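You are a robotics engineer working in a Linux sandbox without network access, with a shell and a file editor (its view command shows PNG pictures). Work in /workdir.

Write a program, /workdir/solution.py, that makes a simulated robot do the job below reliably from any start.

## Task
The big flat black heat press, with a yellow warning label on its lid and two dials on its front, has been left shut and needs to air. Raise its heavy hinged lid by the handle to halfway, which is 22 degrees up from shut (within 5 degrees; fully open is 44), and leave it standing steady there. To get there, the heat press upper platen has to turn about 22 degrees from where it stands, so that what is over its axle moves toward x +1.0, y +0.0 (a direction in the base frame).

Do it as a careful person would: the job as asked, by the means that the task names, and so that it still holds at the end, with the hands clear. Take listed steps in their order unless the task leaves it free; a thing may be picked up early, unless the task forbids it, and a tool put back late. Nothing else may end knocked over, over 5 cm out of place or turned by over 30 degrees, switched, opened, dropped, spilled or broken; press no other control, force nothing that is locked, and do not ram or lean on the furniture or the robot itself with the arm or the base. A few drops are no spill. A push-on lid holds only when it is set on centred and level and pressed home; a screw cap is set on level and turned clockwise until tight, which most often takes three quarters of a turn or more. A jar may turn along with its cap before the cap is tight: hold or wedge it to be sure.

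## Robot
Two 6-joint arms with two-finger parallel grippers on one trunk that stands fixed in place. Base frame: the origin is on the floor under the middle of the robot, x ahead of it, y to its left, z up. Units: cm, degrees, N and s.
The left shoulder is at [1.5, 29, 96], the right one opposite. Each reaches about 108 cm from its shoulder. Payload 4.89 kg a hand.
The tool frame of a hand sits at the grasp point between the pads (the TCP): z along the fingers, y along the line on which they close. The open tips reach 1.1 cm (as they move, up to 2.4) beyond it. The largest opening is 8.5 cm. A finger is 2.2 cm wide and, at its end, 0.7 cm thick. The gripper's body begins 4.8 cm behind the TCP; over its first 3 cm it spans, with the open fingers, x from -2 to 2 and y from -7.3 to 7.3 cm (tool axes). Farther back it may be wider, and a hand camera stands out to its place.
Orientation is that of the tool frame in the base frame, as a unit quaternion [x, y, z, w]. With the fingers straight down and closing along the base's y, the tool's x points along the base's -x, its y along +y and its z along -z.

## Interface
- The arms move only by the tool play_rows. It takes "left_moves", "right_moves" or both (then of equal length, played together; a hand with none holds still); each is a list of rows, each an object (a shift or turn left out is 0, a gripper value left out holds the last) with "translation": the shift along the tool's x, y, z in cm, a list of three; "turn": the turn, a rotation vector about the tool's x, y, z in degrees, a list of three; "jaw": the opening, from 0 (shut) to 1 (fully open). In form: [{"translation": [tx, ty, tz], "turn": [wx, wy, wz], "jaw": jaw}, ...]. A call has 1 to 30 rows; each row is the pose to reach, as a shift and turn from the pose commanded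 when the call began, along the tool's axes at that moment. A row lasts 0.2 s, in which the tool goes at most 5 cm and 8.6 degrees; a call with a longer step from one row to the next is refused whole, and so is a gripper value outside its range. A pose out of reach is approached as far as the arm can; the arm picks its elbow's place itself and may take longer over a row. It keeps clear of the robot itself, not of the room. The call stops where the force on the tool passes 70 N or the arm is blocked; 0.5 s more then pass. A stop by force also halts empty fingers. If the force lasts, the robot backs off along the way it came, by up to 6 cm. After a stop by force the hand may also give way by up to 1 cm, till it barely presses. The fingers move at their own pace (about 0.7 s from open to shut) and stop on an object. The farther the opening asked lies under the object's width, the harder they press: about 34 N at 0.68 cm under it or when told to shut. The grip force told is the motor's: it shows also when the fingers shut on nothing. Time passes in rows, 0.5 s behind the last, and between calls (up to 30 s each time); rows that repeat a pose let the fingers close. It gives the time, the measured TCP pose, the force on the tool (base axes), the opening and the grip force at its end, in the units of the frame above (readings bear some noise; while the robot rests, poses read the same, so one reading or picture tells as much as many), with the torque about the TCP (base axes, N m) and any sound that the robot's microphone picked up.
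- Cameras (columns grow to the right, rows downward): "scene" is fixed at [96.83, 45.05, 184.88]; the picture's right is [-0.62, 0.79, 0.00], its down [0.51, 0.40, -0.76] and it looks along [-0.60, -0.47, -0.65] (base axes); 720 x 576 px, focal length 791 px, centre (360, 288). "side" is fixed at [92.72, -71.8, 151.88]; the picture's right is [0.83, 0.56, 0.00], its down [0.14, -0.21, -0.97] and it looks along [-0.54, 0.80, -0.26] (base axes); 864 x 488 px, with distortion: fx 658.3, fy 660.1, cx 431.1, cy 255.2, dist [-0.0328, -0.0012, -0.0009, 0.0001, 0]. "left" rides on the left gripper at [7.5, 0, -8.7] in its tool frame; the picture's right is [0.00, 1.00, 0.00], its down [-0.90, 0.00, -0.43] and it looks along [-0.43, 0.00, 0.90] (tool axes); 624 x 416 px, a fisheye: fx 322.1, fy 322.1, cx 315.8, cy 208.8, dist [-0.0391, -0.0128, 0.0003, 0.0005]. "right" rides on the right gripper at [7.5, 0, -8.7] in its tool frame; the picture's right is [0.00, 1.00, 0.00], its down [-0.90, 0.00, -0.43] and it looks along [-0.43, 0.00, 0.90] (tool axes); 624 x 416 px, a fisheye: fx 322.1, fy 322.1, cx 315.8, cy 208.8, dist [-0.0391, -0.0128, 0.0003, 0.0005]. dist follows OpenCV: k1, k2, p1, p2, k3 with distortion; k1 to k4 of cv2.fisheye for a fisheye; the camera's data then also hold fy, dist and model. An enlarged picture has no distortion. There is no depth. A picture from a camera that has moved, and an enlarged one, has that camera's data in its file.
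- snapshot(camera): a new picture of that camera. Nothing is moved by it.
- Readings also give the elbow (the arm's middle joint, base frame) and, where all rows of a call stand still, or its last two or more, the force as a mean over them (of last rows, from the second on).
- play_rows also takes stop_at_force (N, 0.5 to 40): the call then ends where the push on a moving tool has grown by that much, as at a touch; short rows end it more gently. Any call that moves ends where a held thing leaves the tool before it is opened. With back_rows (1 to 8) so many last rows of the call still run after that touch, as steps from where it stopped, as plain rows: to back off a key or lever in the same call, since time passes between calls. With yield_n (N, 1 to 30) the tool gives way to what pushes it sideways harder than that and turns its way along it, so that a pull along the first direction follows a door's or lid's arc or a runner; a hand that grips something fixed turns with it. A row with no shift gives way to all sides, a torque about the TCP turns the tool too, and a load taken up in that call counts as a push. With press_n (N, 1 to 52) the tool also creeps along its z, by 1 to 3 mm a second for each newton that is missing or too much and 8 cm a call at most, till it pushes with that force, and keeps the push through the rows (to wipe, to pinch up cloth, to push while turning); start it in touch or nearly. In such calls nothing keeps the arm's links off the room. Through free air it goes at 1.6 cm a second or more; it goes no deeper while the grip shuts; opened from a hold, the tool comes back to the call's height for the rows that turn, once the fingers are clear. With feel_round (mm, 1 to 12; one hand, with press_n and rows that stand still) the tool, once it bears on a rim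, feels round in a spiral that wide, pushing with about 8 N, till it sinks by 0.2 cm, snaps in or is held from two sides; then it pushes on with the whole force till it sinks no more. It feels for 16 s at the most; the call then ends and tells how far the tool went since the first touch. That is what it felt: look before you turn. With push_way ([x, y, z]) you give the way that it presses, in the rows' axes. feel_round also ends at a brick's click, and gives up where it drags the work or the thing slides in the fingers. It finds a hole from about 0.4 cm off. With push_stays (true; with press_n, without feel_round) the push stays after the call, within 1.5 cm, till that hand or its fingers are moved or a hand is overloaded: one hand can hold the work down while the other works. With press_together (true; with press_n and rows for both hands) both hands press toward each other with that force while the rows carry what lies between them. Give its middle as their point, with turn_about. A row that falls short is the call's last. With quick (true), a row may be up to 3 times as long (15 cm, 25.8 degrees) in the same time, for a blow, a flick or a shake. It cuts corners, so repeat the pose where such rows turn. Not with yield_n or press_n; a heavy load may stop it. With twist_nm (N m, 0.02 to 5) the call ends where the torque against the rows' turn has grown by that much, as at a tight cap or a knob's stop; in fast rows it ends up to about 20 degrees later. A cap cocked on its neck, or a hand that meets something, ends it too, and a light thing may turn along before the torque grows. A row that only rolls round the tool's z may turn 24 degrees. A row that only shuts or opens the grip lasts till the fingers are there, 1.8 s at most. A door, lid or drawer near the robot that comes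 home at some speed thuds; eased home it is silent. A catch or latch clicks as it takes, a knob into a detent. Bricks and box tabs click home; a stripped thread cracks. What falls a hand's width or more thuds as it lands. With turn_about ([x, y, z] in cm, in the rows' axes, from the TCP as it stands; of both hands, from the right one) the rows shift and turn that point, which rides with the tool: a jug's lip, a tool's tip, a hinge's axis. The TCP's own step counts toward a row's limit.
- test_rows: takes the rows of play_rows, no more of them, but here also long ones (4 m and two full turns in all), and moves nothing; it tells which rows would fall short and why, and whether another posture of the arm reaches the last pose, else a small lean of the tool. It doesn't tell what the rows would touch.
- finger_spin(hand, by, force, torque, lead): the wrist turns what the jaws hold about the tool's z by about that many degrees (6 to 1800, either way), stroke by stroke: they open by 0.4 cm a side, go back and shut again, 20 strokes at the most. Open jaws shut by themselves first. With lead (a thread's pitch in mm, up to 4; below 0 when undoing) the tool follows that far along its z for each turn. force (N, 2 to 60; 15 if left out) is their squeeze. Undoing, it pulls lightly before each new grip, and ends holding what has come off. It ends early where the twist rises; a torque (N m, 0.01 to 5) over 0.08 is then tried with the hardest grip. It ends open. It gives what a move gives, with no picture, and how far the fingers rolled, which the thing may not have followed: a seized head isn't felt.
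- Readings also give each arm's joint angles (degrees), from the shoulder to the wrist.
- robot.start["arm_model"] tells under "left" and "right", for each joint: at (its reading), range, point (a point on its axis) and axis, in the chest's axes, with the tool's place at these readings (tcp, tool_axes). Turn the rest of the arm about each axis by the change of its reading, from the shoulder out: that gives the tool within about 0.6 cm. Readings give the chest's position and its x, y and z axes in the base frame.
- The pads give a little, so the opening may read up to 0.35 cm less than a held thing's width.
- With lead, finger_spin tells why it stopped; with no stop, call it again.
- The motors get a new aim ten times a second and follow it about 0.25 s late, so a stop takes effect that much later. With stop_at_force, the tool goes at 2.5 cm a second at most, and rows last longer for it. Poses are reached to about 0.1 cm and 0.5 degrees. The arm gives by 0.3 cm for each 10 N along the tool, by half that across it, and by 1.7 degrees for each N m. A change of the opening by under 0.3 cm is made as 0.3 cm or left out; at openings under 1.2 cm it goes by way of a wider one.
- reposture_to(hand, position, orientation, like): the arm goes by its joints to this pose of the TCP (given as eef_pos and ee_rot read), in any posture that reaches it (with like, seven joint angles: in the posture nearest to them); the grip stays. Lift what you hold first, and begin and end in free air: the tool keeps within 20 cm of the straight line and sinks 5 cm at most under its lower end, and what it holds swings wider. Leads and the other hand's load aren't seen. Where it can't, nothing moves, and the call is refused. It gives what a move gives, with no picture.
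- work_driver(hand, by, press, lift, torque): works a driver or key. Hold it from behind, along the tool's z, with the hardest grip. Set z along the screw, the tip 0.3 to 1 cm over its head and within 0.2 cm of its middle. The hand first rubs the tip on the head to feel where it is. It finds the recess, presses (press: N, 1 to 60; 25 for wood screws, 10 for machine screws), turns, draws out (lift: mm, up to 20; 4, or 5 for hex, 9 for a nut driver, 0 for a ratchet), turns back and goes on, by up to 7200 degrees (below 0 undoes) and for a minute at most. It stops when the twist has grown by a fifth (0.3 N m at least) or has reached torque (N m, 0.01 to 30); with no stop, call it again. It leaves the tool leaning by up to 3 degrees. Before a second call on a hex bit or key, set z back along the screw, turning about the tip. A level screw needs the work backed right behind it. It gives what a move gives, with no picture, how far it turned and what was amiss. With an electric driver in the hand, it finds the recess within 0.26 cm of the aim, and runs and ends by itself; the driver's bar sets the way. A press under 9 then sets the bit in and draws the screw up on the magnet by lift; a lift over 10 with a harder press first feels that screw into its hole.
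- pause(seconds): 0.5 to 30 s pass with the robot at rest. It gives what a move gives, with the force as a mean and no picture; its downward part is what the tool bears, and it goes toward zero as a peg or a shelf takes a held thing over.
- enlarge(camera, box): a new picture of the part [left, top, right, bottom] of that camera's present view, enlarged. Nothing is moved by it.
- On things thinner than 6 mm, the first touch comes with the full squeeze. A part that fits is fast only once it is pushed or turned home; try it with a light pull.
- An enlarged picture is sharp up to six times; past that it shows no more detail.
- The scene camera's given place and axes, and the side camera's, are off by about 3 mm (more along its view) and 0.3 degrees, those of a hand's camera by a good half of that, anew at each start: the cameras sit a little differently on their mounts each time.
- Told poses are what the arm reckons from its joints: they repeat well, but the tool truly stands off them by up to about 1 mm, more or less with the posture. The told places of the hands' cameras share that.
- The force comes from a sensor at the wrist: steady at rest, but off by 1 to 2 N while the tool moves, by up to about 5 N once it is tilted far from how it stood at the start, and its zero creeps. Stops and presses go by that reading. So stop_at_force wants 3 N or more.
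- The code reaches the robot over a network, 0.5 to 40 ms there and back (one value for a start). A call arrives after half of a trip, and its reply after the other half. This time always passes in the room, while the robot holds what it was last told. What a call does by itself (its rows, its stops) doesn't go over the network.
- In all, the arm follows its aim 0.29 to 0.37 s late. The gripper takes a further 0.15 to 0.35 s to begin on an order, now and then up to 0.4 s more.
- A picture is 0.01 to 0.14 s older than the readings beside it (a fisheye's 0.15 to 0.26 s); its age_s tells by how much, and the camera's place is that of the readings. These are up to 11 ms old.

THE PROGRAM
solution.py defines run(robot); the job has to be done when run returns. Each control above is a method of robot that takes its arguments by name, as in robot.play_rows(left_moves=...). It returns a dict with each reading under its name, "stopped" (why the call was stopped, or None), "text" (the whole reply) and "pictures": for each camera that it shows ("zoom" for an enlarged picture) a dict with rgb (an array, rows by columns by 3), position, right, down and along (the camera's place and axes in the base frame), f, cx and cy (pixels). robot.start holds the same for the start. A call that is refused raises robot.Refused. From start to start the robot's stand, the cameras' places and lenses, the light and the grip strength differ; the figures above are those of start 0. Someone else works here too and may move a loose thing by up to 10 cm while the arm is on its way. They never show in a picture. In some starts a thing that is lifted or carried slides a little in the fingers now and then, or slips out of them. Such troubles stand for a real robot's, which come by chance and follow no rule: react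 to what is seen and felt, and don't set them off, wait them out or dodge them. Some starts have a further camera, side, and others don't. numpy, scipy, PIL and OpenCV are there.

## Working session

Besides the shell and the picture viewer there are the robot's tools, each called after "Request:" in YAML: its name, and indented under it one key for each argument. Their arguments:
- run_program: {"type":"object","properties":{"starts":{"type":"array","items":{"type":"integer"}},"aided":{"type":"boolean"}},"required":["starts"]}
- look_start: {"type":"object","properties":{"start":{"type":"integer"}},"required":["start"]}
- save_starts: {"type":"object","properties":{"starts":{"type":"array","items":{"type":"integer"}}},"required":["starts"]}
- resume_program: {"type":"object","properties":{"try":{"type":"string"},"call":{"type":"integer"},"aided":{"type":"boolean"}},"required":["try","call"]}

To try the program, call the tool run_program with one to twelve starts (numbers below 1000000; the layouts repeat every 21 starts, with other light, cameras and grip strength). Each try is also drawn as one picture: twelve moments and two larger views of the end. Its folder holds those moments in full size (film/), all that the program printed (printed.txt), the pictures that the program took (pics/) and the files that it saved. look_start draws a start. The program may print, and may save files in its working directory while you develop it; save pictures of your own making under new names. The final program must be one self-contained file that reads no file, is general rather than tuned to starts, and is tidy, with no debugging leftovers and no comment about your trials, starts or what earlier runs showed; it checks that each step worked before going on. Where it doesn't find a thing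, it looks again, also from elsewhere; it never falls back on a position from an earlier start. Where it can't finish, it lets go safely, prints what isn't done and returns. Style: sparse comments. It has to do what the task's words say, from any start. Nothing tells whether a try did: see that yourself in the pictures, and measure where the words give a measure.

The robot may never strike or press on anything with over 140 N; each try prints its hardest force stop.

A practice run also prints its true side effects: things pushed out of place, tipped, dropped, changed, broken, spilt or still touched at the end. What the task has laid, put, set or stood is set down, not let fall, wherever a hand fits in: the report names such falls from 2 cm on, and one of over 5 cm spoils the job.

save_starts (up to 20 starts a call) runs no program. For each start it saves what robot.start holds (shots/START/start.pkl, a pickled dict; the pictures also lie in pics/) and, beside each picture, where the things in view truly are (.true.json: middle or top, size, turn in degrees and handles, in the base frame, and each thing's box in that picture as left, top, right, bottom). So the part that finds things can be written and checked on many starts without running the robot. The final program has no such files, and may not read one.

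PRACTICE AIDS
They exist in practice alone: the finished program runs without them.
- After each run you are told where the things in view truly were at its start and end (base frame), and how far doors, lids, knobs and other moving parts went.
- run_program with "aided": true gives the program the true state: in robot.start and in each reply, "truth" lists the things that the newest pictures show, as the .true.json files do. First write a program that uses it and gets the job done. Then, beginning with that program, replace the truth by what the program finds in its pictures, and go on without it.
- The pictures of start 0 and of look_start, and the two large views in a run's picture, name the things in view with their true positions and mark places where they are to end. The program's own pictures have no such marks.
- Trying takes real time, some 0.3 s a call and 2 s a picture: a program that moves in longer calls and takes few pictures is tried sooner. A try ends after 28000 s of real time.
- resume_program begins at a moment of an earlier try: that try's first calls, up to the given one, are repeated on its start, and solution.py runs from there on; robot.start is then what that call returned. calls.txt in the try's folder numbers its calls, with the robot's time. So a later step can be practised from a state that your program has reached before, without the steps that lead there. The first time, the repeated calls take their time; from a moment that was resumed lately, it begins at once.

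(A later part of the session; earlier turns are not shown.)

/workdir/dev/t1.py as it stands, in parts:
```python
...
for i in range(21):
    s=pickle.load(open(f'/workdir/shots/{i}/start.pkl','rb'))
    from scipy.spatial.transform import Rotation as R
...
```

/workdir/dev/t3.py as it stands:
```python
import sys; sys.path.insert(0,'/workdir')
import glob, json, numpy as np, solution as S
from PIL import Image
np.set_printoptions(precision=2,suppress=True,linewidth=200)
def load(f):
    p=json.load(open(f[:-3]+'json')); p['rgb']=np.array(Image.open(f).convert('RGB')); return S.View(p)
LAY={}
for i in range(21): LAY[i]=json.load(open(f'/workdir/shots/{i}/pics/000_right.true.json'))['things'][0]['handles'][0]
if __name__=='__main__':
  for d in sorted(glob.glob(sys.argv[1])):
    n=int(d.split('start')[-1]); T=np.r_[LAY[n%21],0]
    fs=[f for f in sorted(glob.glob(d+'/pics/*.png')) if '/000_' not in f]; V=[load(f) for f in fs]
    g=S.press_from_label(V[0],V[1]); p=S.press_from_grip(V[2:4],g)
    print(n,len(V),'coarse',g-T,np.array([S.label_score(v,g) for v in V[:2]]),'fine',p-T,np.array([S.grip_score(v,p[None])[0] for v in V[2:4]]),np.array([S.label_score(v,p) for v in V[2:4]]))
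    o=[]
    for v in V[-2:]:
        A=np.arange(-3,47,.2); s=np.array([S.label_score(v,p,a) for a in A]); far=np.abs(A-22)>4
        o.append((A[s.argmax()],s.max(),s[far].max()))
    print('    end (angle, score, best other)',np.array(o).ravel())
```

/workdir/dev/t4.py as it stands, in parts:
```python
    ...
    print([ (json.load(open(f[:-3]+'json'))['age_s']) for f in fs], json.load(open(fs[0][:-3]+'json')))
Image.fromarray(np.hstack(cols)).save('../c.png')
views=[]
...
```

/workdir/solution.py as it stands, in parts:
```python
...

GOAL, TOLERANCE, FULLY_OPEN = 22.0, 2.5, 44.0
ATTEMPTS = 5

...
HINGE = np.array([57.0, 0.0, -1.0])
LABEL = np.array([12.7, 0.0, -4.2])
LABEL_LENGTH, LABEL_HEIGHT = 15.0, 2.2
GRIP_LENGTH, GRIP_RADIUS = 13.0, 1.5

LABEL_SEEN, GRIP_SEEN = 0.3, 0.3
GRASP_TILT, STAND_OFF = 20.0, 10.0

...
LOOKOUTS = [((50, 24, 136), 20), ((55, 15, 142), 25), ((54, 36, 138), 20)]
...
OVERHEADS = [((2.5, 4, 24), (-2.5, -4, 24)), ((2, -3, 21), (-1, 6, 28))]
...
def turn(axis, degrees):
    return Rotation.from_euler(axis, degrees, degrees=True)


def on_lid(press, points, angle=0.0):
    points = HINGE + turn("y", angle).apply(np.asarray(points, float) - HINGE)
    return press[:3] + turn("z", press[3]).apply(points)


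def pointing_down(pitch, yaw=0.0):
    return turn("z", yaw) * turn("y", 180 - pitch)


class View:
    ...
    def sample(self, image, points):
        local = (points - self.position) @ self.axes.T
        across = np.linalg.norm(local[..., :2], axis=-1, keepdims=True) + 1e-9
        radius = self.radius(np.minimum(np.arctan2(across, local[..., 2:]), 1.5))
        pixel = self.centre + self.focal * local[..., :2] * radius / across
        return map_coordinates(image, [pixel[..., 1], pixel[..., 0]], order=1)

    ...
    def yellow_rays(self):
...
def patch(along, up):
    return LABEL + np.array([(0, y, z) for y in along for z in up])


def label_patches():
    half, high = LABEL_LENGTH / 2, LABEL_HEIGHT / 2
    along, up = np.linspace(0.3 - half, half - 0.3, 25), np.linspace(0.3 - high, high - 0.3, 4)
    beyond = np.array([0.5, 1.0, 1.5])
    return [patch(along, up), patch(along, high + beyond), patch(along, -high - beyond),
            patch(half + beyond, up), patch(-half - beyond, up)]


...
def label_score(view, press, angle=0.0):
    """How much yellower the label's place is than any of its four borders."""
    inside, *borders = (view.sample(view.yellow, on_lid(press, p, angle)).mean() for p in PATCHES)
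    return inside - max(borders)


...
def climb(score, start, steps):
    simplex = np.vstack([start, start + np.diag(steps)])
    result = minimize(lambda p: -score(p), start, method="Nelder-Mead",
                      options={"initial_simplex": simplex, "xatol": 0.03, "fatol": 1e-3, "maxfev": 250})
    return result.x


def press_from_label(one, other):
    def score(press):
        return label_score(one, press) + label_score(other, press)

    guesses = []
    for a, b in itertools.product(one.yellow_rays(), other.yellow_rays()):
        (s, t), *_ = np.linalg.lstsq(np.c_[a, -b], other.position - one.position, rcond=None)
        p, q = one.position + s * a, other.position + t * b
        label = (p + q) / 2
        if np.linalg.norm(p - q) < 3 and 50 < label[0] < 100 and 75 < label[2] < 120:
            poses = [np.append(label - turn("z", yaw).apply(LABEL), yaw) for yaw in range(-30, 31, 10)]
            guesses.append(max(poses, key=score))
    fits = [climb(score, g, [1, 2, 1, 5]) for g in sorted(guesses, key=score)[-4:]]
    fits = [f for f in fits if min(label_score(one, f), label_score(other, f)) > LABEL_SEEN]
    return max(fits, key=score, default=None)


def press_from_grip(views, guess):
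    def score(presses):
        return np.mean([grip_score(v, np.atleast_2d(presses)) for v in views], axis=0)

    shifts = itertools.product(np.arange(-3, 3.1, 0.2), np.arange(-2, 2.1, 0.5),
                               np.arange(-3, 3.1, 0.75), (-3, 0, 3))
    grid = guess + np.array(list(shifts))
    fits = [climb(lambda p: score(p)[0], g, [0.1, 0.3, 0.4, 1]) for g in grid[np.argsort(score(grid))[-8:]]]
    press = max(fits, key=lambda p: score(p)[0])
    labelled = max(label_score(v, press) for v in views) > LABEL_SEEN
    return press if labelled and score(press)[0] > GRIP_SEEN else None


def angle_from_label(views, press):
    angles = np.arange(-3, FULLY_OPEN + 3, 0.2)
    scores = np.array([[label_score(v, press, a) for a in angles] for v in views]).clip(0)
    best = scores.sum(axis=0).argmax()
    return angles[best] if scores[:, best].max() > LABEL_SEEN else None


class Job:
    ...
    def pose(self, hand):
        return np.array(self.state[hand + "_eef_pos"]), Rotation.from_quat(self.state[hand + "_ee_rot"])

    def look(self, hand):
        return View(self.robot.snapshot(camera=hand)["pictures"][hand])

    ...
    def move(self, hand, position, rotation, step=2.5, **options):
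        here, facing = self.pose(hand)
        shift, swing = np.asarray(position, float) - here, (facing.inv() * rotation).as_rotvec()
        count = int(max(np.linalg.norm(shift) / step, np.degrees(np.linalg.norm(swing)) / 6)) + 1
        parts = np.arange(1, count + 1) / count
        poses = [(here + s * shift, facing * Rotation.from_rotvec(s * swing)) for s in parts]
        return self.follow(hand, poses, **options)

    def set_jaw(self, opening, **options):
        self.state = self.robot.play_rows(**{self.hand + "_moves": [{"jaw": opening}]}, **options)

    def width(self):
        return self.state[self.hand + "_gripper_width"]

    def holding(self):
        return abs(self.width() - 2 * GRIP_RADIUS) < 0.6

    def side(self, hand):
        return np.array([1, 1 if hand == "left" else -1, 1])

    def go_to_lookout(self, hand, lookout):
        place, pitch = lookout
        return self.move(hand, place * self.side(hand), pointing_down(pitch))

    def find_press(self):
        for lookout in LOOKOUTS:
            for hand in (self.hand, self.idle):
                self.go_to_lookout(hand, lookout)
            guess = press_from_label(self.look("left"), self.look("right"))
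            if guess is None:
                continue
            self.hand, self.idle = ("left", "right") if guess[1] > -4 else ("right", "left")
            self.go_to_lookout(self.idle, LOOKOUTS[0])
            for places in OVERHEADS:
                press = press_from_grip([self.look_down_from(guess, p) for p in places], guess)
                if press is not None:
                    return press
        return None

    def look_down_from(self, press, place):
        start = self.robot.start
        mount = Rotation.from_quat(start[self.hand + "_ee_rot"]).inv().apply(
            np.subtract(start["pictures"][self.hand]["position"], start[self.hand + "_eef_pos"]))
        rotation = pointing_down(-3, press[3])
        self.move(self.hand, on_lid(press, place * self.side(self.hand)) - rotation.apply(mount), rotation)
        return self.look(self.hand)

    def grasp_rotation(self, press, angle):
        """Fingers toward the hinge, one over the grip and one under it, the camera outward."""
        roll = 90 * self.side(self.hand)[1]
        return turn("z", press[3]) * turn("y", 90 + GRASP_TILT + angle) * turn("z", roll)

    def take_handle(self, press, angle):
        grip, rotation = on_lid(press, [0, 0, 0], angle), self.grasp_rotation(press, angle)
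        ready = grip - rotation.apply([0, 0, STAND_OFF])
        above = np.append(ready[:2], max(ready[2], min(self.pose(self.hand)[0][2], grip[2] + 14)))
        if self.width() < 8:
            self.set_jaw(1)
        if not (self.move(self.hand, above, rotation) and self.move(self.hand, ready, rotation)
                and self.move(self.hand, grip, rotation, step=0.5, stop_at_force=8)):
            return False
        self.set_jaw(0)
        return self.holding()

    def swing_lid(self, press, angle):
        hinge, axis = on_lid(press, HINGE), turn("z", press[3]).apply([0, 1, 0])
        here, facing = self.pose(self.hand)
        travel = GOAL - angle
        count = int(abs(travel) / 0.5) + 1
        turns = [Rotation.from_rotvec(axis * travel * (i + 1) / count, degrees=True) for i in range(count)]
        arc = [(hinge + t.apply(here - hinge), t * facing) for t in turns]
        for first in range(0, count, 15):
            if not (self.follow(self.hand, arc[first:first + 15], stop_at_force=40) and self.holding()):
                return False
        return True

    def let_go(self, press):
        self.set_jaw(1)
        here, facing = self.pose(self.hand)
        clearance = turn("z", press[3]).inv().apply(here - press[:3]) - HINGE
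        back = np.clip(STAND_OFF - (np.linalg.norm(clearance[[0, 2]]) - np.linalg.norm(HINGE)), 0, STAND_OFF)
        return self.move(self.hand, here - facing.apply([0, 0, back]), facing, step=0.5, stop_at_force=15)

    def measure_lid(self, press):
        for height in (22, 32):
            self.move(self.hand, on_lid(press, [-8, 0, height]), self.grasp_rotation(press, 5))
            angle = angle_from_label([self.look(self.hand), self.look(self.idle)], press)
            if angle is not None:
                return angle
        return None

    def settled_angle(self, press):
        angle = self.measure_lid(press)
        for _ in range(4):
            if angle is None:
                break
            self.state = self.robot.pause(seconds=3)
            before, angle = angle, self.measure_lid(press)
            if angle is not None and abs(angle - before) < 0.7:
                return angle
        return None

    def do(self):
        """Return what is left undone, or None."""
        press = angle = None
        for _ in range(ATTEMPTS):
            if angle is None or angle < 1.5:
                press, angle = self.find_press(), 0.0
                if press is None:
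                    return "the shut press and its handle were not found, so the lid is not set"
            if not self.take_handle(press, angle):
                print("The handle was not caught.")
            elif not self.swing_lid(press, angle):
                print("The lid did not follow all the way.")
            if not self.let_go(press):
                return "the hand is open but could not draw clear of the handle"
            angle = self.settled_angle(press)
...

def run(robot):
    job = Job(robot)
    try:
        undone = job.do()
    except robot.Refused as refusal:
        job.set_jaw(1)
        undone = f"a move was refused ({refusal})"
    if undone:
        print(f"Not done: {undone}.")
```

View /workdir/c.png

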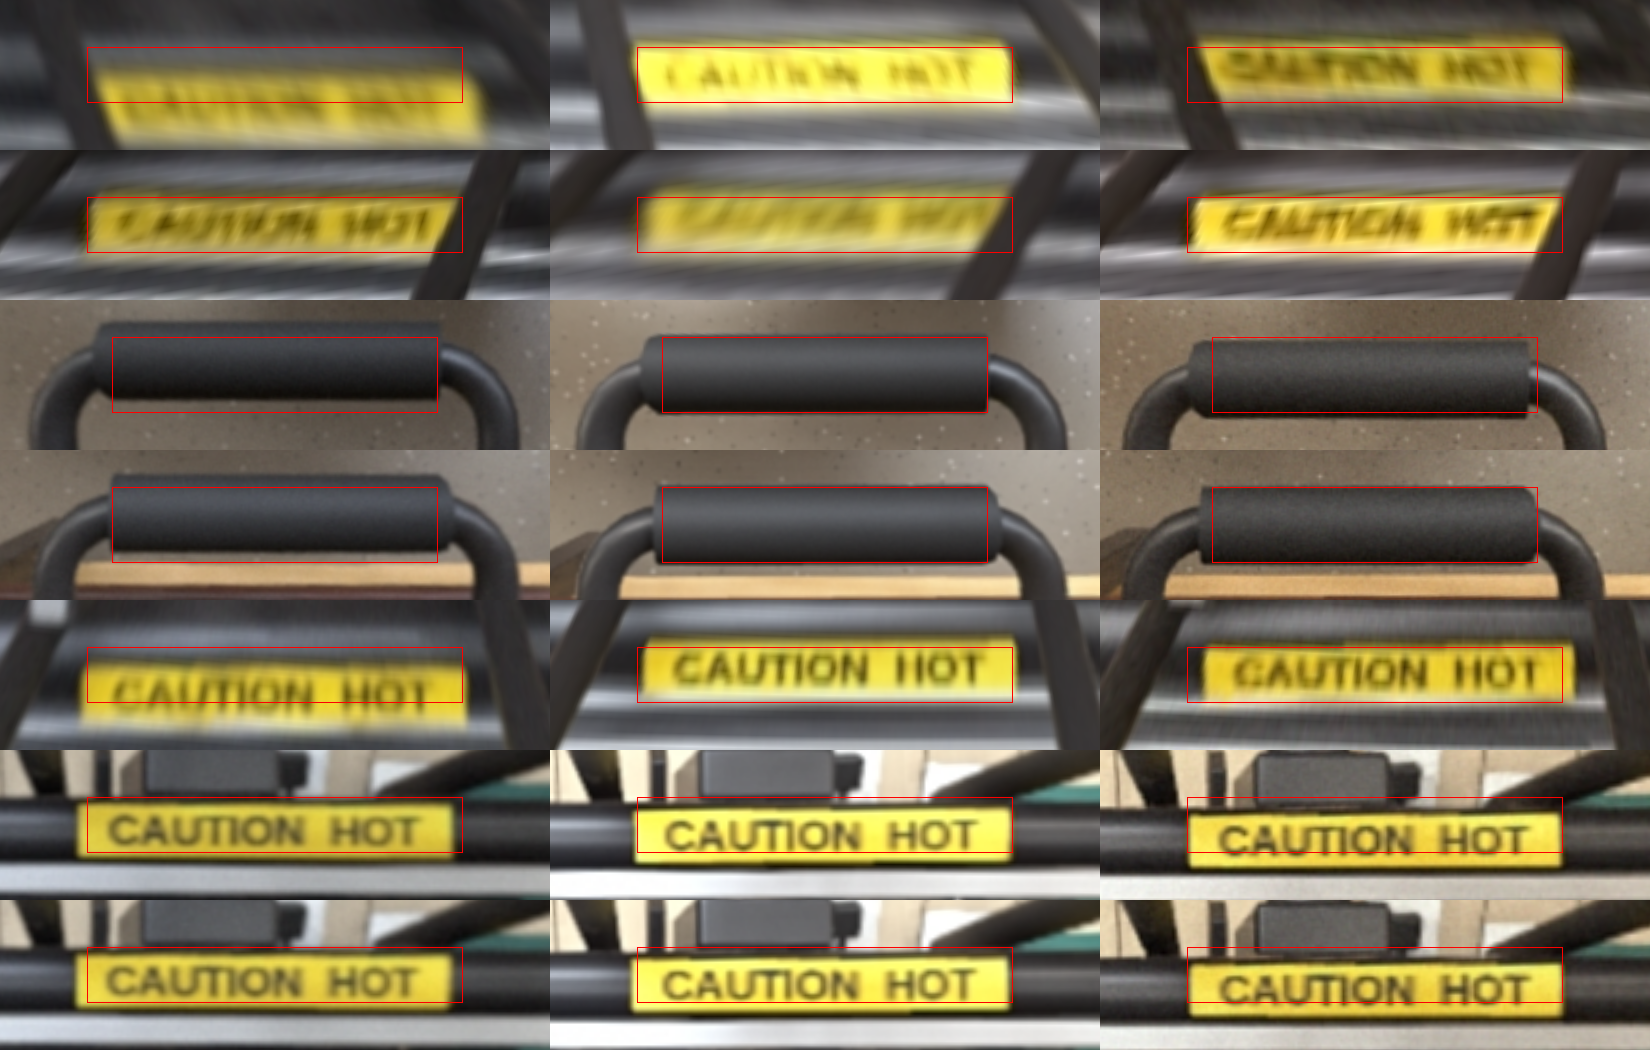

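```bash
cd /workdir; python3 - <<'EOF'
s=open('solution.py').read()
def rep(a,b):
    global s
    assert s.count(a)==1,a
    s=s.replace(a,b)
rep("LABEL = np.array([12.7, 0.0, -4.2])","LABEL = np.array([13.0, 0.0, -4.5])")
rep("GOAL, TOLERANCE, FULLY_OPEN = 22.0, 2.5, 44.0\n","GOAL, TOLERANCE, NEARLY_SHUT, FULLY_OPEN = 22.0, 2.5, 3.0, 44.0\n")
rep("LABEL_SEEN, GRIP_SEEN = 0.3, 0.3\nGRASP_TILT, STAND_OFF = 20.0, 10.0","LABEL_SEEN, GRIP_SEEN = 0.3, 0.45\nGRASP_TILT, GRASP_DEPTH, STAND_OFF = 20.0, 0.3, 10.0")
a=s.index("def press_from_label"); b=s.index("def press_from_grip")
s=s[:a]+'''def press_from_label(one, other):
    # A fifth parameter lets the two cameras disagree a little about the label's height.
    def scores(fit):
        return label_score(one, fit[:4], fit[4]), label_score(other, fit[:4], -fit[4])

    def total(fit):
        return sum(scores(fit)) - 0.1 * fit[4] ** 2

    guesses = []
    for a, b in itertools.product(one.yellow_rays(), other.yellow_rays()):
        (s, t), *_ = np.linalg.lstsq(np.c_[a, -b], other.position - one.position, rcond=None)
        p, q = one.position + s * a, other.position + t * b
        label = (p + q) / 2
        if np.linalg.norm(p - q) < 3 and 50 < label[0] < 100 and 75 < label[2] < 120:
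            poses = [np.r_[label - turn("z", yaw).apply(LABEL), yaw, split]
                     for yaw in range(-30, 31, 10) for split in (-1, 0, 1)]
            guesses.append(max(poses, key=total))
    fits = [climb(total, guess, [1, 2, 1, 5, 0.5]) for guess in sorted(guesses, key=total)[-4:]]
    fits = [fit for fit in fits if min(scores(fit)) > LABEL_SEEN]
    return max(fits, key=total)[:4] if fits else None


'''+s[b:]
rep('''    labelled = max(label_score(v, press) for v in views) > LABEL_SEEN
    return press if labelled and score(press)[0] > GRIP_SEEN else None
''','''    angle = angle_from_label(views, press)
    labelled = angle is not None and angle < NEARLY_SHUT
    return press if labelled and score(press)[0] > GRIP_SEEN else None
''')
a=s.index("    def find_press"); b=s.index("    def grasp_rotation")
s=s[:a]+'''    def look_down_from(self, press, place):
        start = self.robot.start
        mount = Rotation.from_quat(start[self.hand + "_ee_rot"]).inv().apply(
            np.subtract(start["pictures"][self.hand]["position"], start[self.hand + "_eef_pos"]))
        rotation = pointing_down(-6, press[3])
        position = on_lid(press, place * self.side(self.hand)) - rotation.apply(mount)
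        return self.look(self.hand) if self.move(self.hand, position, rotation) else None

    def find_press(self):
        for lookout in LOOKOUTS:
            if not (self.go_to_lookout(self.hand, lookout) and self.go_to_lookout(self.idle, lookout)):
                continue
            guess = press_from_label(self.look("left"), self.look("right"))
            if guess is None:
                continue
            self.hand, self.idle = ("left", "right") if guess[1] > -4 else ("right", "left")
            if lookout != LOOKOUTS[0] and not self.go_to_lookout(self.idle, LOOKOUTS[0]):
                continue
            for places in OVERHEADS:
                views = [self.look_down_from(guess, place) for place in places]
                press = press_from_grip(views, guess) if all(views) else None
                if press is not None:
                    return press
        return None

'''+s[b:]
a=s.index("    def take_handle"); b=s.index("    def swing_lid")
s=s[:a]+'''    def take_handle(self, press, angle):
        grip, rotation = on_lid(press, [0, 0, 0], angle), self.grasp_rotation(press, angle)
        ahead = rotation.apply([0, 0, 1])
        ready = grip - STAND_OFF * ahead
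        above = np.append(ready[:2], max(ready[2], self.pose(self.hand)[0][2]))
        if self.width() < 8:
            self.set_jaw(1)
        if not (self.move(self.hand, above, rotation) and self.move(self.hand, ready, rotation)
                and self.move(self.hand, grip + GRASP_DEPTH * ahead, rotation, step=0.5, stop_at_force=8)):
            return False
        self.set_jaw(0)
        return self.holding()

'''+s[b:]
a=s.index("    def let_go"); b=s.index("def run(")
s=s[:a]+'''    def let_go(self, press):
        self.set_jaw(1)
        if self.width() < 2 * GRIP_RADIUS + 2:
            return False
        here, facing = self.pose(self.hand)
        from_hinge = turn("z", press[3]).inv().apply(here - press[:3]) - HINGE
        clearance = np.hypot(from_hinge[0], from_hinge[2]) - np.linalg.norm(HINGE)
        back = np.clip(STAND_OFF - clearance, 0, STAND_OFF)
        return self.move(self.hand, here - facing.apply([0, 0, back]), facing, step=0.5, stop_at_force=15)

    def measure_lid(self, press):
        for height in (22, 32):
            if self.move(self.hand, on_lid(press, [-8, 0, height]), self.grasp_rotation(press, 5)):
                angle = angle_from_label([self.look(self.hand), self.look(self.idle)], press)
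                if angle is not None:
                    return angle
        return None

    def settled_angle(self, press):
        angle = self.measure_lid(press)
        for _ in range(4):
            self.state = self.robot.pause(seconds=3)
            before, angle = angle, self.measure_lid(press)
            if None not in (before, angle) and abs(angle - before) < 0.7:
                return angle
        return None

    def do(self):
        """Return what is left undone, or None."""
        shut = True
        for _ in range(ATTEMPTS):
            if shut:
                press, angle = self.find_press(), 0.0
                if press is None:
                    return "the press and its handle were not found; the lid is not raised"
            caught = self.take_handle(press, angle)
            if not caught:
                print("The handle was not caught.")
            elif not self.swing_lid(press, angle):
                print("The lid did not follow all the way.")
            if not self.let_go(press):
                return "the hand could not draw clear of the handle; the lid's angle is unchecked"
            angle = self.settled_angle(press)
            if angle is None:
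                if caught or not shut:
                    return "the lid could not be seen standing steady"
            elif abs(angle - GOAL) <= TOLERANCE:
                print(f"The lid stands steady at {angle:.1f} degrees.")
                return None
            else:
                shut = angle < NEARLY_SHUT / 2
        return "the lid is still shut" if shut else f"the lid stands at {angle:.1f} degrees, not {GOAL:.0f}"


'''+s[b:]
rep('''    def set_jaw(self, opening, **options):
        self.state = self.robot.play_rows(**{self.hand + "_moves": [{"jaw": opening}]}, **options)''','''    def set_jaw(self, opening):
        self.state = self.robot.play_rows(**{self.hand + "_moves": [{"jaw": opening}]})''')
open('solution.py','w').write(s)
EOF
cd dev; python3 t3.py '/workdir/runs/005_*'
```

```text
0 8 coarse [ 0.08 -0.31  0.12  0.15] [0.87 0.85] fine [-0.18 -0.17 -0.    0.56] [0.79 0.9 ] [0.88 0.98]
    end (angle, score, best other) [21.8   1.    0.01 21.    0.17  0.  ]
13 8 coarse [-0.36  0.11  0.58  0.02] [0.95 0.86] fine [-0.09 -0.15  0.18  0.12] [0.81 0.87] [0.84 0.96]
    end (angle, score, best other) [21.4   0.9   0.   21.6   0.35  0.  ]
18 8 coarse [-0.72 -0.19  0.45 -0.27] [0.5  0.38] fine [-0.58  0.    0.22 -0.15] [0.75 0.83] [0.9  0.98]
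    end (angle, score, best other) [21.4   0.67  0.   22.    0.23  0.  ]
4 8 coarse [-0.12  0.14  0.32 -0.31] [0.87 0.72] fine [-0.06 -0.01  0.08  0.04] [0.8  0.85] [0.91 0.99]
    end (angle, score, best other) [21.8   0.98  0.   21.8   0.19  0.01]
5 8 coarse [-0.07 -0.18  0.29 -0.06] [0.89 0.81] fine [-0.03 -0.03 -0.08  0.03] [0.87 0.89] [0.75 0.99]
    end (angle, score, best other) [22.4   1.    0.02 21.8   0.19  0.  ]
9 8 coarse [-0.55 -0.17  0.89 -0.03] [0.91 0.94] fine [ 0.05 -0.46 -0.29  0.16] [0.81 0.89] [0.58 0.96]
    end (angle, score, best other) [22.4   0.91  0.   22.    0.49  0.  ]
```

```bash
cd /workdir/dev; cat > t5.py <<'EOF'
from t3 import *
d='/workdir/runs/005_start18'; T=np.r_[LAY[18],0]
fs=[f for f in sorted(glob.glob(d+'/pics/*.png')) if '/000_' not in f]; V=[load(f) for f in fs]
def parts(v,p,a): return np.array([v.sample(v.yellow,S.on_lid(p,q,a)).mean() for q in S.PATCHES])
g=S.press_from_label(V[0],V[1])
for a in (-1.5,-1,-.5,0,.5,1,1.5): print(a,parts(V[0],g,a),parts(V[1],g,a))
p=S.press_from_grip(V[2:4],g)
print(parts(V[6],p,21.6))
Image.fromarray(np.vstack([np.hstack([np.array(Image.open(fs[i]).convert('RGB')),np.repeat((V[i].yellow*255).astype('u1')[...,None],3,-1)]) for i in (0,1,6)])).save('../c.png')
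EOF
python3 t5.py
```

```text
-1.5 [0.92 0.32 0.   0.   0.03] [0.26 0.97 0.   0.   0.  ]
-1 [0.98 0.1  0.06 0.   0.02] [0.41 0.82 0.   0.   0.  ]
-0.5 [0.98 0.   0.17 0.   0.01] [0.56 0.58 0.   0.   0.  ]
0 [0.86 0.   0.36 0.   0.01] [0.71 0.33 0.   0.   0.  ]
0.5 [0.7  0.   0.56 0.01 0.  ] [0.86 0.1  0.   0.   0.  ]
1 [0.54 0.   0.76 0.01 0.  ] [0.95 0.   0.01 0.   0.  ]
1.5 [0.38 0.   0.91 0.01 0.  ] [0.86 0.   0.09 0.   0.  ]
[0.96 0.   0.   0.31 0.  ]
```

View /workdir/c.png

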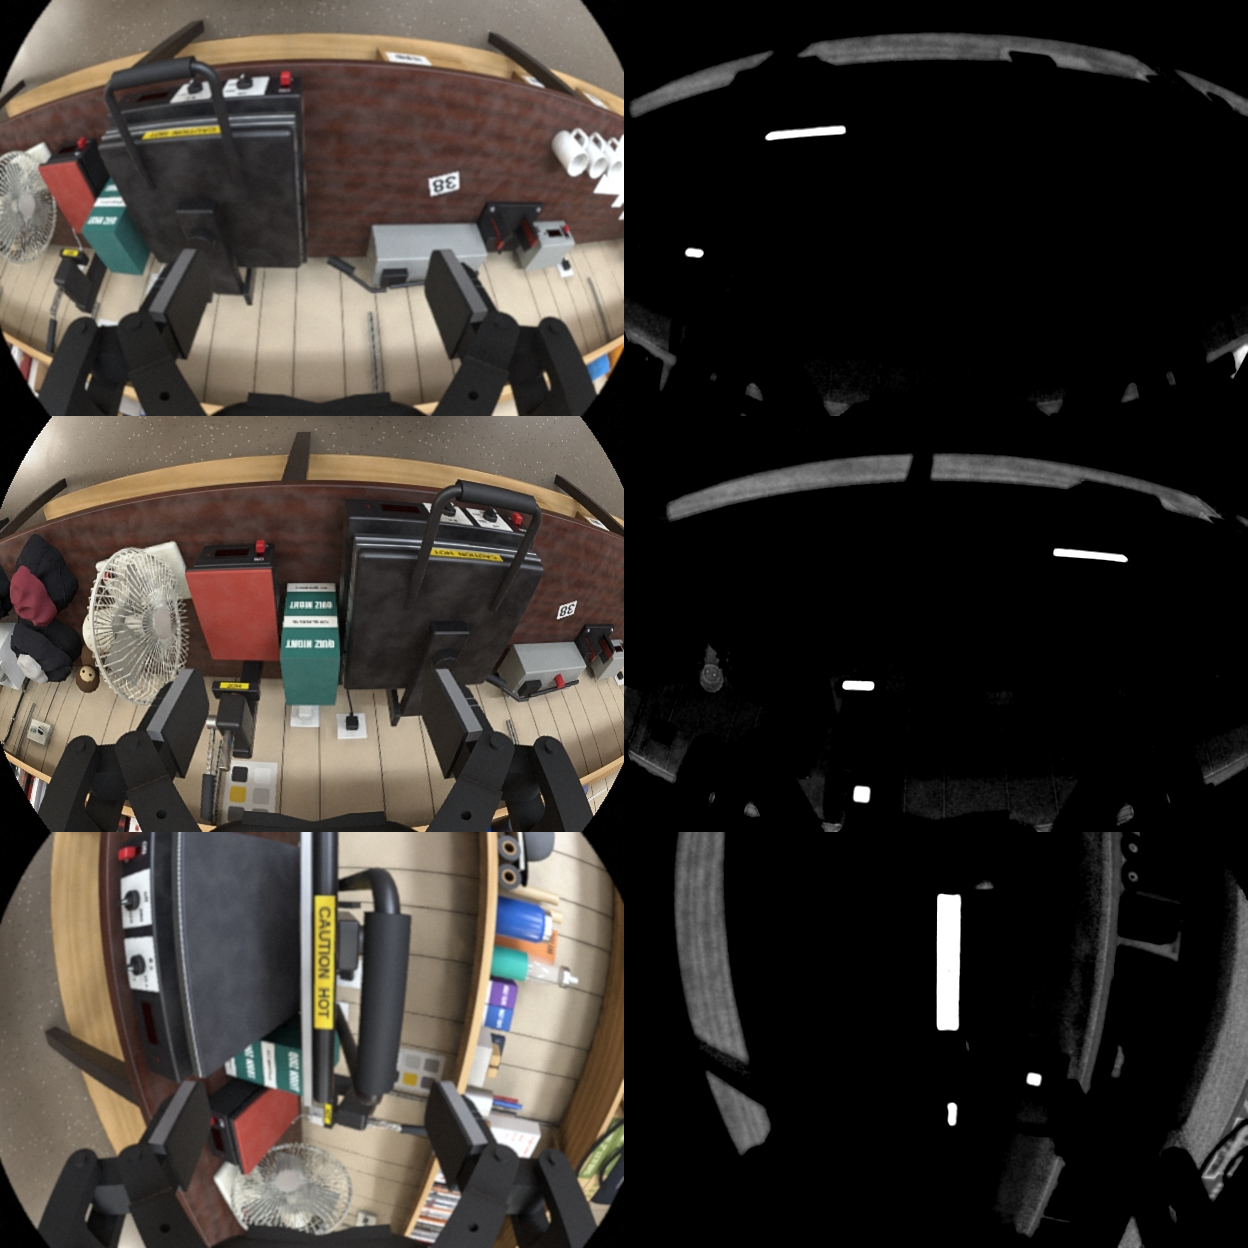

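```bash
cd /workdir; python3 - <<'EOF'
s=open('solution.py').read()
a="patch(half + beyond, up), patch(-half - beyond, up)]"
assert a in s
s=s.replace(a,"patch(half + 0.4 + beyond, up), patch(-half - 0.4 - beyond, up)]")
open('solution.py','w').write(s)
EOF
cp solution.py dev/main.py; cd dev; python3 t3.py '/workdir/runs/005_*'
cat > mkfault.py <<'EOF'
import pickle
scen={1:'slip1',2:'slip2',3:'right',6:'high',7:'blank1',8:'over',10:'blank2',11:'blind',12:'short'}
key={tuple(pickle.load(open(f'/workdir/shots/{i}/start.pkl','rb'))['left_eef_pos']):v for i,v in scen.items()}
src=open('/workdir/dev/main.py').read().replace('def run(robot):','def real_run(robot):')
src+='''

KEY = %r
def run(robot):
    global GOAL
    sc = KEY[min(KEY, key=lambda k: np.linalg.norm(np.subtract(k, robot.start['left_eef_pos'])))]
    print('SCENARIO', sc)
    n = dict(swing=0, find=0, look=0, lid=0)
    follow, find, look, swing, overhead = Job.follow, Job.find_press, Job.look, Job.swing_lid, Job.look_down_from
    def f2(self, hand, poses, **o):
        ok = follow(self, hand, poses, **o); s = self.state
        if s['stopped'] or not ok or o.get('stop_at_force') == 40 or s[hand+'_elbow'][0] < -3:
            print(' ', hand, o, s['stopped'], ok, s[hand+'_eef_pos'], s[hand+'_ft_force'], s[hand+'_gripper_width'], 'elbow x', s[hand+'_elbow'][0])
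        if o.get('stop_at_force') == 40:
            n['swing'] += 1
            if (sc, n['swing']) in (('slip1', 1), ('slip2', 2)): self.set_jaw(0.7)
        return ok
    def find2(self):
        p = find(self); n['find'] += 1; print('  found', p)
        if n['find'] == 1 and sc == 'high': p = p + [0, 0, 4, 0]
        if n['find'] == 1 and sc == 'short': p = p + [-5, 0, 0, 0]
        return p
    def look2(self, hand):
        v = look(self, hand); n['look'] += 1
        if sc == 'blind' or (sc == 'blank1' and n['look'] in (1, 5, 6)) or (sc == 'blank2' and n['look'] in (1, 3, 9, 10)):
            v.yellow *= 0; v.bright *= 0
        return v
    def swing2(self, press, angle):
        global GOAL
        n['lid'] += 1; print('  swing from', angle)
        if sc == 'over' and n['lid'] == 1: GOAL = 30.0
        try: return swing(self, press, angle)
        finally: GOAL = 22.0
    def over2(self, press, place):
        if sc == 'right': self.hand, self.idle = 'right', 'left'
        return overhead(self, press, place)
    Job.follow, Job.find_press, Job.look, Job.swing_lid, Job.look_down_from = f2, find2, look2, swing2, over2
    real_run(robot)
''' % key
open('/workdir/solution.py','w').write(src)
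EOF
python3 mkfault.py
```

```text
0 8 coarse [ 0.05 -0.35  0.16  0.15] [0.87 0.85] fine [-0.18 -0.17  0.    0.55] [0.79 0.9 ] [0.89 0.98]
    end (angle, score, best other) [21.8   1.    0.01 22.    0.42  0.  ]
13 8 coarse [-0.34  0.13  0.55 -0.  ] [0.95 0.86] fine [-0.09 -0.15  0.18  0.13] [0.81 0.87] [0.83 0.96]
    end (angle, score, best other) [21.6   1.    0.   21.6   0.35  0.  ]
18 8 coarse [-0.71 -0.18  0.43 -0.28] [0.5  0.38] fine [-0.58 -0.    0.21 -0.13] [0.75 0.83] [0.9  0.99]
    end (angle, score, best other) [22.    0.96  0.   22.    0.23  0.  ]
4 8 coarse [ 0.04  0.27  0.07 -0.17] [0.87 0.73] fine [-0.06 -0.01  0.08  0.02] [0.8  0.85] [0.91 0.98]
    end (angle, score, best other) [21.8   0.98  0.01 22.    0.32  0.01]
5 8 coarse [-0.03 -0.13  0.21 -0.04] [0.89 0.81] fine [-0.03 -0.03 -0.09  0.04] [0.87 0.89] [0.74 0.99]
    end (angle, score, best other) [22.4   1.    0.01 21.8   0.23  0.  ]
9 8 coarse [-0.55 -0.15  0.89 -0.09] [0.91 0.94] fine [ 0.05 -0.47 -0.28  0.14] [0.81 0.89] [0.59 0.96]
    end (angle, score, best other) [22.    0.99  0.   22.    0.49  0.  ]
```

Request:
run_program:
  starts: [1,2,3,6,7,8,10,11,12]
  aided: true

```text
start 1: the program ran to its end; ended at 73 s after 38 calls; force stops 0; side effects: none; picture: runs/006_start1/film.png
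truly, at the start (base frame, cm): heat press upper platen middle [85.7, 6.5, 98.8], turned to -0.0 degrees (shut 0.0, open 44.0)
truly, at the end (base frame, cm): heat press upper platen middle [86.2, 6.5, 108.1], turned to 21.6 degrees (shut 0.0, open 44.0); heat press time dial middle [63.0, 6.2, 87.8], turned to 0.0 degrees (shut 0.0, open 140.0); heat press heat dial middle [63.0, 16.0, 87.8], turned to 0.0 degrees (shut 0.0, open 180.0); heat press power switch middle [62.9, 23.5, 87.1], slid to -0.0 (shut 0.0, open 1.4)
truly, parts that move: heat press upper platen turns from 0 (shut) to 44 (open) degrees: -0 at the start, -0 to 21.6 on the way, 21.6 at the end; heat press time dial turns from 0 (shut) to 140 (open) degrees: 0 at the start, 0 to 0 on the way, 0 at the end; heat press heat dial turns from 0 (shut) to 180 (open) degrees: 0 at the start, 0 to 0 on the way, 0 at the end; heat press power switch slides from 0 (shut) to 14 (open) mm: -0 at the start, -0 to -0 on the way, -0 at the end; cap press power switch slides from 0 (shut) to 14 (open) mm: -0 at the start, -0 to -0 on the way, -0 at the end
SCENARIO slip1
  found [ 5.33609879e+01  6.28082661e+00  1.02661257e+02 -2.24486257e-02]
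  swing from 0.0
  left {'stop_at_force': 40} None True [54.27, 6.34, 109.88] [-1.3, 0.6, -10.0] 3.12 elbow x 11.53
The lid did not follow all the way.
  swing from 7.20000000000001
  left {'stop_at_force': 40} None True [55.69, 6.29, 116.81] [-1.4, -1.1, -6.6] 3.12 elbow x 7.39
  left {'stop_at_force': 40} None True [58.01, 6.27, 123.65] [-3.7, 1.5, -5.8] 3.12 elbow x 6.88
The lid stands steady at 21.6 degrees.

start 2: the program ran to its end; ended at 72 s after 38 calls; force stops 0; side effects: none; picture: runs/006_start2/film.png
truly, at the start (base frame, cm): heat press upper platen middle [85.7, 1.5, 98.8], turned to -0.0 degrees (shut 0.0, open 44.0)
truly, at the end (base frame, cm): heat press upper platen middle [86.2, 1.5, 108.1], turned to 21.5 degrees (shut 0.0, open 44.0); heat press time dial middle [63.0, 1.2, 87.8], turned to 0.0 degrees (shut 0.0, open 140.0); heat press heat dial middle [63.0, 11.0, 87.8], turned to 0.0 degrees (shut 0.0, open 180.0)
truly, parts that move: heat press upper platen turns from 0 (shut) to 44 (open) degrees: -0 at the start, -0 to 21.5 on the way, 21.5 at the end; heat press time dial turns from 0 (shut) to 140 (open) degrees: 0 at the start, 0 to 0 on the way, 0 at the end; heat press heat dial turns from 0 (shut) to 180 (open) degrees: 0 at the start, 0 to 0 on the way, 0 at the end; heat press power switch slides from 0 (shut) to 14 (open) mm: -0 at the start, -0 to -0 on the way, -0 at the end; cap press power switch slides from 0 (shut) to 14 (open) mm: -0 at the start, -0 to -0 on the way, -0 at the end
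SCENARIO slip2
  found [ 53.1365233    1.254953   102.92206914   0.22261822]
  swing from 0.0
  left {'stop_at_force': 40} None True [54.0, 1.23, 110.0] [-2.6, -1.8, -11.7] 3.16 elbow x 13.4
  left {'stop_at_force': 40} None True [55.52, 1.21, 117.27] [-3.0, -1.0, -8.4] 3.16 elbow x 10.0
The lid did not follow all the way.
  swing from 14.600000000000016
  left {'stop_at_force': 40} None True [57.79, 1.32, 123.81] [-7.1, -2.2, -6.5] 3.16 elbow x 9.62
The lid stands steady at 21.6 degrees.

start 3: the program ran to its end; ended at 50 s after 24 calls; force stops 0; side effects: none; picture: runs/006_start3/film.png
truly, at the start (base frame, cm): heat press upper platen middle [90.7, 1.5, 98.8], turned to -0.0 degrees (shut 0.0, open 44.0)
truly, at the end (base frame, cm): heat press upper platen middle [91.3, 1.5, 108.3], turned to 22.1 degrees (shut 0.0, open 44.0); heat press time dial middle [68.0, 1.2, 87.8], turned to 0.0 degrees (shut 0.0, open 140.0); heat press heat dial middle [68.0, 11.0, 87.8], turned to 0.0 degrees (shut 0.0, open 180.0); heat press power switch middle [68.0, 18.5, 87.1], slid to -0.0 (shut 0.0, open 1.4)
truly, parts that move: heat press upper platen turns from 0 (shut) to 44 (open) degrees: -0 at the start, -0 to 22.1 on the way, 22.1 at the end; heat press time dial turns from 0 (shut) to 140 (open) degrees: 0 at the start, 0 to 0 on the way, 0 at the end; heat press heat dial turns from 0 (shut) to 180 (open) degrees: 0 at the start, 0 to 0 on the way, 0 at the end; heat press power switch slides from 0 (shut) to 14 (open) mm: -0 at the start, -0 to -0 on the way, -0 at the end; cap press power switch slides from 0 (shut) to 14 (open) mm: -0 at the start, -0 to -0 on the way, -0 at the end
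SCENARIO right
  found [5.82445328e+01 1.57288536e+00 1.02908482e+02 5.84813718e-02]
  swing from 0.0
  right {'stop_at_force': 40} None True [59.17, 1.58, 110.14] [-0.2, -3.7, -13.5] 3.15 elbow x 16.89
  right {'stop_at_force': 40} None True [60.72, 1.56, 117.58] [-1.8, -4.9, -9.3] 3.11 elbow x 14.09
  right {'stop_at_force': 40} None True [63.11, 1.56, 124.39] [-3.3, -4.3, -7.7] 3.15 elbow x 14.2
The lid stands steady at 22.4 degrees.

start 6: the program ran to its end; ended at 109 s after 71 calls; force stops 0; side effects: none; picture: runs/006_start6/film.png
truly, at the start (base frame, cm): heat press upper platen middle [90.7, 1.5, 98.8], turned to -0.0 degrees (shut 0.0, open 44.0)
truly, at the end (base frame, cm): heat press upper platen middle [91.3, 1.5, 108.3], turned to 22.0 degrees (shut 0.0, open 44.0); heat press time dial middle [68.0, 1.2, 87.8], turned to 0.0 degrees (shut 0.0, open 140.0); heat press heat dial middle [68.0, 11.0, 87.8], turned to 0.0 degrees (shut 0.0, open 180.0)
truly, parts that move: heat press upper platen turns from 0 (shut) to 44 (open) degrees: -0 at the start, -0 to 22 on the way, 22 at the end; heat press time dial turns from 0 (shut) to 140 (open) degrees: 0 at the start, 0 to 0 on the way, 0 at the end; heat press heat dial turns from 0 (shut) to 180 (open) degrees: 0 at the start, 0 to 0 on the way, 0 at the end; heat press power switch slides from 0 (shut) to 14 (open) mm: -0 at the start, -0 to -0 on the way, -0 at the end; cap press power switch slides from 0 (shut) to 14 (open) mm: -0 at the start, -0 to -0 on the way, -0 at the end
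SCENARIO high
  found [ 58.43339432   1.23928338 102.81622708  -0.39350132]
  left {'stop_at_force': 8} stopped in row 20 (left hand): the force on the tool changed by as much as was asked; the commanded pose now lies on the row's line, as far along as the tool got False [57.45, 1.27, 107.17] [-3.8, 0.7, 0.1] 8.53 elbow x 18.6
The handle was not caught.
  found [ 58.42177105   1.20922488 102.86035237  -0.35657461]
  swing from 0.0
  left {'stop_at_force': 40} None True [59.36, 1.22, 109.98] [-0.4, -0.5, -8.7] 3.12 elbow x 16.08
  left {'stop_at_force': 40} None True [60.88, 1.19, 117.18] [-1.7, 1.8, -5.7] 3.12 elbow x 12.99
  left {'stop_at_force': 40} None True [63.26, 1.22, 124.09] [-3.4, 2.2, -6.3] 3.12 elbow x 13.0
The lid stands steady at 22.2 degrees.

start 7: the program ran to its end; ended at 56 s after 33 calls; force stops 0; side effects: none; picture: runs/006_start7/film.png
truly, at the start (base frame, cm): heat press upper platen middle [85.7, 6.5, 98.8], turned to -0.0 degrees (shut 0.0, open 44.0)
truly, at the end (base frame, cm): heat press upper platen middle [86.3, 6.5, 108.4], turned to 22.2 degrees (shut 0.0, open 44.0); heat press time dial middle [63.0, 6.2, 87.8], turned to 0.0 degrees (shut 0.0, open 140.0); heat press heat dial middle [63.0, 16.0, 87.8], turned to 0.0 degrees (shut 0.0, open 180.0); heat press power switch middle [62.9, 23.5, 87.1], slid to -0.0 (shut 0.0, open 1.4)
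truly, parts that move: heat press upper platen turns from 0 (shut) to 44 (open) degrees: -0 at the start, -0 to 22.2 on the way, 22.2 at the end; heat press time dial turns from 0 (shut) to 140 (open) degrees: 0 at the start, 0 to 0 on the way, 0 at the end; heat press heat dial turns from 0 (shut) to 180 (open) degrees: 0 at the start, 0 to 0 on the way, 0 at the end; heat press power switch slides from 0 (shut) to 14 (open) mm: -0 at the start, -0 to -0 on the way, -0 at the end; cap press power switch slides from 0 (shut) to 14 (open) mm: -0 at the start, -0 to -0 on the way, -0 at the end
SCENARIO blank1
  found [ 53.54197742   6.60015316 102.70413386   0.13370538]
  swing from 0.0
  left {'stop_at_force': 40} None True [54.36, 6.61, 109.92] [-1.3, -0.8, -8.6] 3.12 elbow x 11.23
  left {'stop_at_force': 40} None True [55.93, 6.61, 117.54] [-1.9, -2.8, -4.8] 3.12 elbow x 7.08
  left {'stop_at_force': 40} None True [58.32, 6.63, 124.29] [-6.0, -1.5, -3.7] 3.12 elbow x 6.8
The lid stands steady at 22.4 degrees.

start 8: the program ran to its end; ended at 80 s after 41 calls; force stops 0; side effects: none; picture: runs/006_start8/film.png
truly, at the start (base frame, cm): heat press upper platen middle [85.7, 1.5, 98.8], turned to -0.0 degrees (shut 0.0, open 44.0)
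truly, at the end (base frame, cm): heat press upper platen middle [86.3, 1.5, 108.2], turned to 21.8 degrees (shut 0.0, open 44.0); heat press time dial middle [63.0, 1.2, 87.8], turned to 0.0 degrees (shut 0.0, open 140.0); heat press heat dial middle [63.0, 11.0, 87.8], turned to 0.0 degrees (shut 0.0, open 180.0); heat press power switch middle [63.0, 18.5, 87.1], slid to -0.0 (shut 0.0, open 1.4)
truly, parts that move: heat press upper platen turns from 0 (shut) to 44 (open) degrees: -0 at the start, -0 to 30.2 on the way, 21.8 at the end; heat press time dial turns from 0 (shut) to 140 (open) degrees: 0 at the start, 0 to 0 on the way, 0 at the end; heat press heat dial turns from 0 (shut) to 180 (open) degrees: 0 at the start, 0 to 0 on the way, 0 at the end; heat press power switch slides from 0 (shut) to 14 (open) mm: -0 at the start, -0 to -0 on the way, -0 at the end; cap press power switch slides from 0 (shut) to 14 (open) mm: -0 at the start, -0 to -0 on the way, -0 at the end
SCENARIO over
  found [ 53.38782291   1.31352951 102.75800473  -0.16758559]
  swing from 0.0
  left {'stop_at_force': 40} None True [54.26, 1.37, 110.07] [-7.6, -0.7, -8.5] 3.13 elbow x 13.4
  left {'stop_at_force': 40} None True [55.8, 1.36, 117.4] [-7.5, 3.1, -4.7] 3.13 elbow x 9.98
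  left {'stop_at_force': 40} None True [58.25, 1.37, 124.34] [-9.6, 0.7, -3.1] 3.13 elbow x 9.77
  left {'stop_at_force': 40} None True [61.56, 1.38, 130.87] [-11.4, 0.4, -2.9] 3.16 elbow x 12.79
  left {'stop_at_force': 40} None True [61.84, 1.36, 131.31] [-12.9, 2.5, -0.8] 3.16 elbow x 13.11
  swing from 30.20000000000003
  left {'stop_at_force': 40} None True [58.65, 1.23, 124.72] [1.0, -1.4, 3.5] 3.13 elbow x 10.01
  left {'stop_at_force': 40} None True [58.29, 1.22, 123.87] [-0.3, -0.4, 4.2] 3.13 elbow x 9.91
The lid stands steady at 21.8 degrees.

start 10: the program ran to its end; ended at 61 s after 36 calls; force stops 0; side effects: none; picture: runs/006_start10/film.png
truly, at the start (base frame, cm): heat press upper platen middle [85.7, 6.5, 98.8], turned to -0.0 degrees (shut 0.0, open 44.0)
truly, at the end (base frame, cm): heat press upper platen middle [86.3, 6.5, 108.3], turned to 22.1 degrees (shut 0.0, open 44.0); heat press time dial middle [63.0, 6.2, 87.8], turned to 0.0 degrees (shut 0.0, open 140.0); heat press heat dial middle [63.0, 16.0, 87.8], turned to 0.0 degrees (shut 0.0, open 180.0)
truly, parts that move: heat press upper platen turns from 0 (shut) to 44 (open) degrees: -0 at the start, -0 to 22.1 on the way, 22.1 at the end; heat press time dial turns from 0 (shut) to 140 (open) degrees: 0 at the start, 0 to 0 on the way, 0 at the end; heat press heat dial turns from 0 (shut) to 180 (open) degrees: 0 at the start, 0 to 0 on the way, 0 at the end; heat press power switch slides from 0 (shut) to 14 (open) mm: -0 at the start, -0 to -0 on the way, -0 at the end; cap press power switch slides from 0 (shut) to 14 (open) mm: -0 at the start, -0 to -0 on the way, -0 at the end
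SCENARIO blank2
  found [ 53.22196263   6.43780207 102.76482679  -0.51802543]
  swing from 0.0
  left {'stop_at_force': 40} None True [54.1, 6.41, 110.01] [-0.8, 3.3, -10.2] 3.16 elbow x 11.18
  left {'stop_at_force': 40} None True [55.62, 6.38, 117.28] [-1.5, 2.3, -6.6] 3.16 elbow x 7.09
  left {'stop_at_force': 40} None True [58.09, 6.38, 124.29] [-3.9, 2.8, -5.6] 3.16 elbow x 6.71
The lid stands steady at 22.4 degrees.

start 11: the program ran to its end; ended at 13 s after 12 calls; force stops 0; side effects: none; picture: runs/006_start11/film.png
truly, at the start (base frame, cm): heat press upper platen middle [85.7, 1.5, 98.8], turned to -0.0 degrees (shut 0.0, open 44.0)
truly, at the end (base frame, cm): heat press upper platen middle [85.7, 1.5, 98.8], turned to -0.0 degrees (shut 0.0, open 44.0)
truly, parts that move: heat press upper platen turns from 0 (shut) to 44 (open) degrees: -0 at the start, -0 to -0 on the way, -0 at the end
SCENARIO blind
  found None
Not done: the press and its handle were not found; the lid is not raised.

start 12: the program ran to its end; ended at 125 s after 73 calls; force stops 0; side effects: none; picture: runs/006_start12/film.png
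truly, at the start (base frame, cm): heat press upper platen middle [90.7, 1.5, 98.8], turned to -0.0 degrees (shut 0.0, open 44.0)
truly, at the end (base frame, cm): heat press upper platen middle [90.7, 1.5, 98.8], turned to -0.0 degrees (shut 0.0, open 44.0); heat press time dial middle [68.0, 1.2, 87.8], turned to 0.0 degrees (shut 0.0, open 140.0); heat press heat dial middle [68.0, 11.0, 87.8], turned to 0.0 degrees (shut 0.0, open 180.0)
truly, parts that move: heat press upper platen turns from 0 (shut) to 44 (open) degrees: -0 at the start, -0 to -0 on the way, -0 at the end; heat press time dial turns from 0 (shut) to 140 (open) degrees: 0 at the start, 0 to 0 on the way, 0 at the end; heat press heat dial turns from 0 (shut) to 180 (open) degrees: 0 at the start, 0 to 0 on the way, 0 at the end; heat press power switch slides from 0 (shut) to 14 (open) mm: -0 at the start, -0 to -0 on the way, -0 at the end
SCENARIO short
  found [5.81270375e+01 1.26215380e+00 1.03150284e+02 8.92932175e-02]
The handle was not caught.
The handle was not caught.
The handle was not caught.
The handle was not caught.
The handle was not caught.
Not done: the lid stands at 6.0 degrees, not 22.
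```

```bash
cd /workdir/dev; python3 - <<'EOF'
s=open('main.py').read()
a=s.index("            angle = self.settled_angle(press)\n            if angle is None:\n                if caught"); b=s.index('        return "the lid is still shut"')
s=s[:a]+'''            if shut and not caught:
                continue
            angle = self.settled_angle(press)
            if angle is None:
                return "the lid could not be seen standing steady"
            if abs(angle - GOAL) <= TOLERANCE:
                print(f"The lid stands steady at {angle:.1f} degrees.")
                return None
            shut = angle < NEARLY_SHUT / 2
'''+s[b:]
open('main.py','w').write(s)
t=open('mkfault.py').read()
t=t.replace("12:'short'}","12:'short',14:'deep',15:'side',16:'low',17:'slip0'}")
t=t.replace("        return p\n","        if n['find'] == 1 and sc == 'deep': p = p + [5, 0, 0, 0]\n        if n['find'] == 1 and sc == 'side': p = p + [0, 10, 0, 0]\n        if n['find'] == 1 and sc == 'low': p = p + [0, 0, -1.5, 0]\n        return p\n")
t=t.replace("        ok = follow(","        if sc == 'slip0' and n['swing'] == 0 and o.get('stop_at_force') == 40: poses = poses[:2]\n        ok = follow(").replace("(('slip1', 1),","(('slip0', 1), ('slip1', 1),")
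open('mkfault.py','w').write(t)
EOF
python3 mkfault.py
```

```text
(no output)
```

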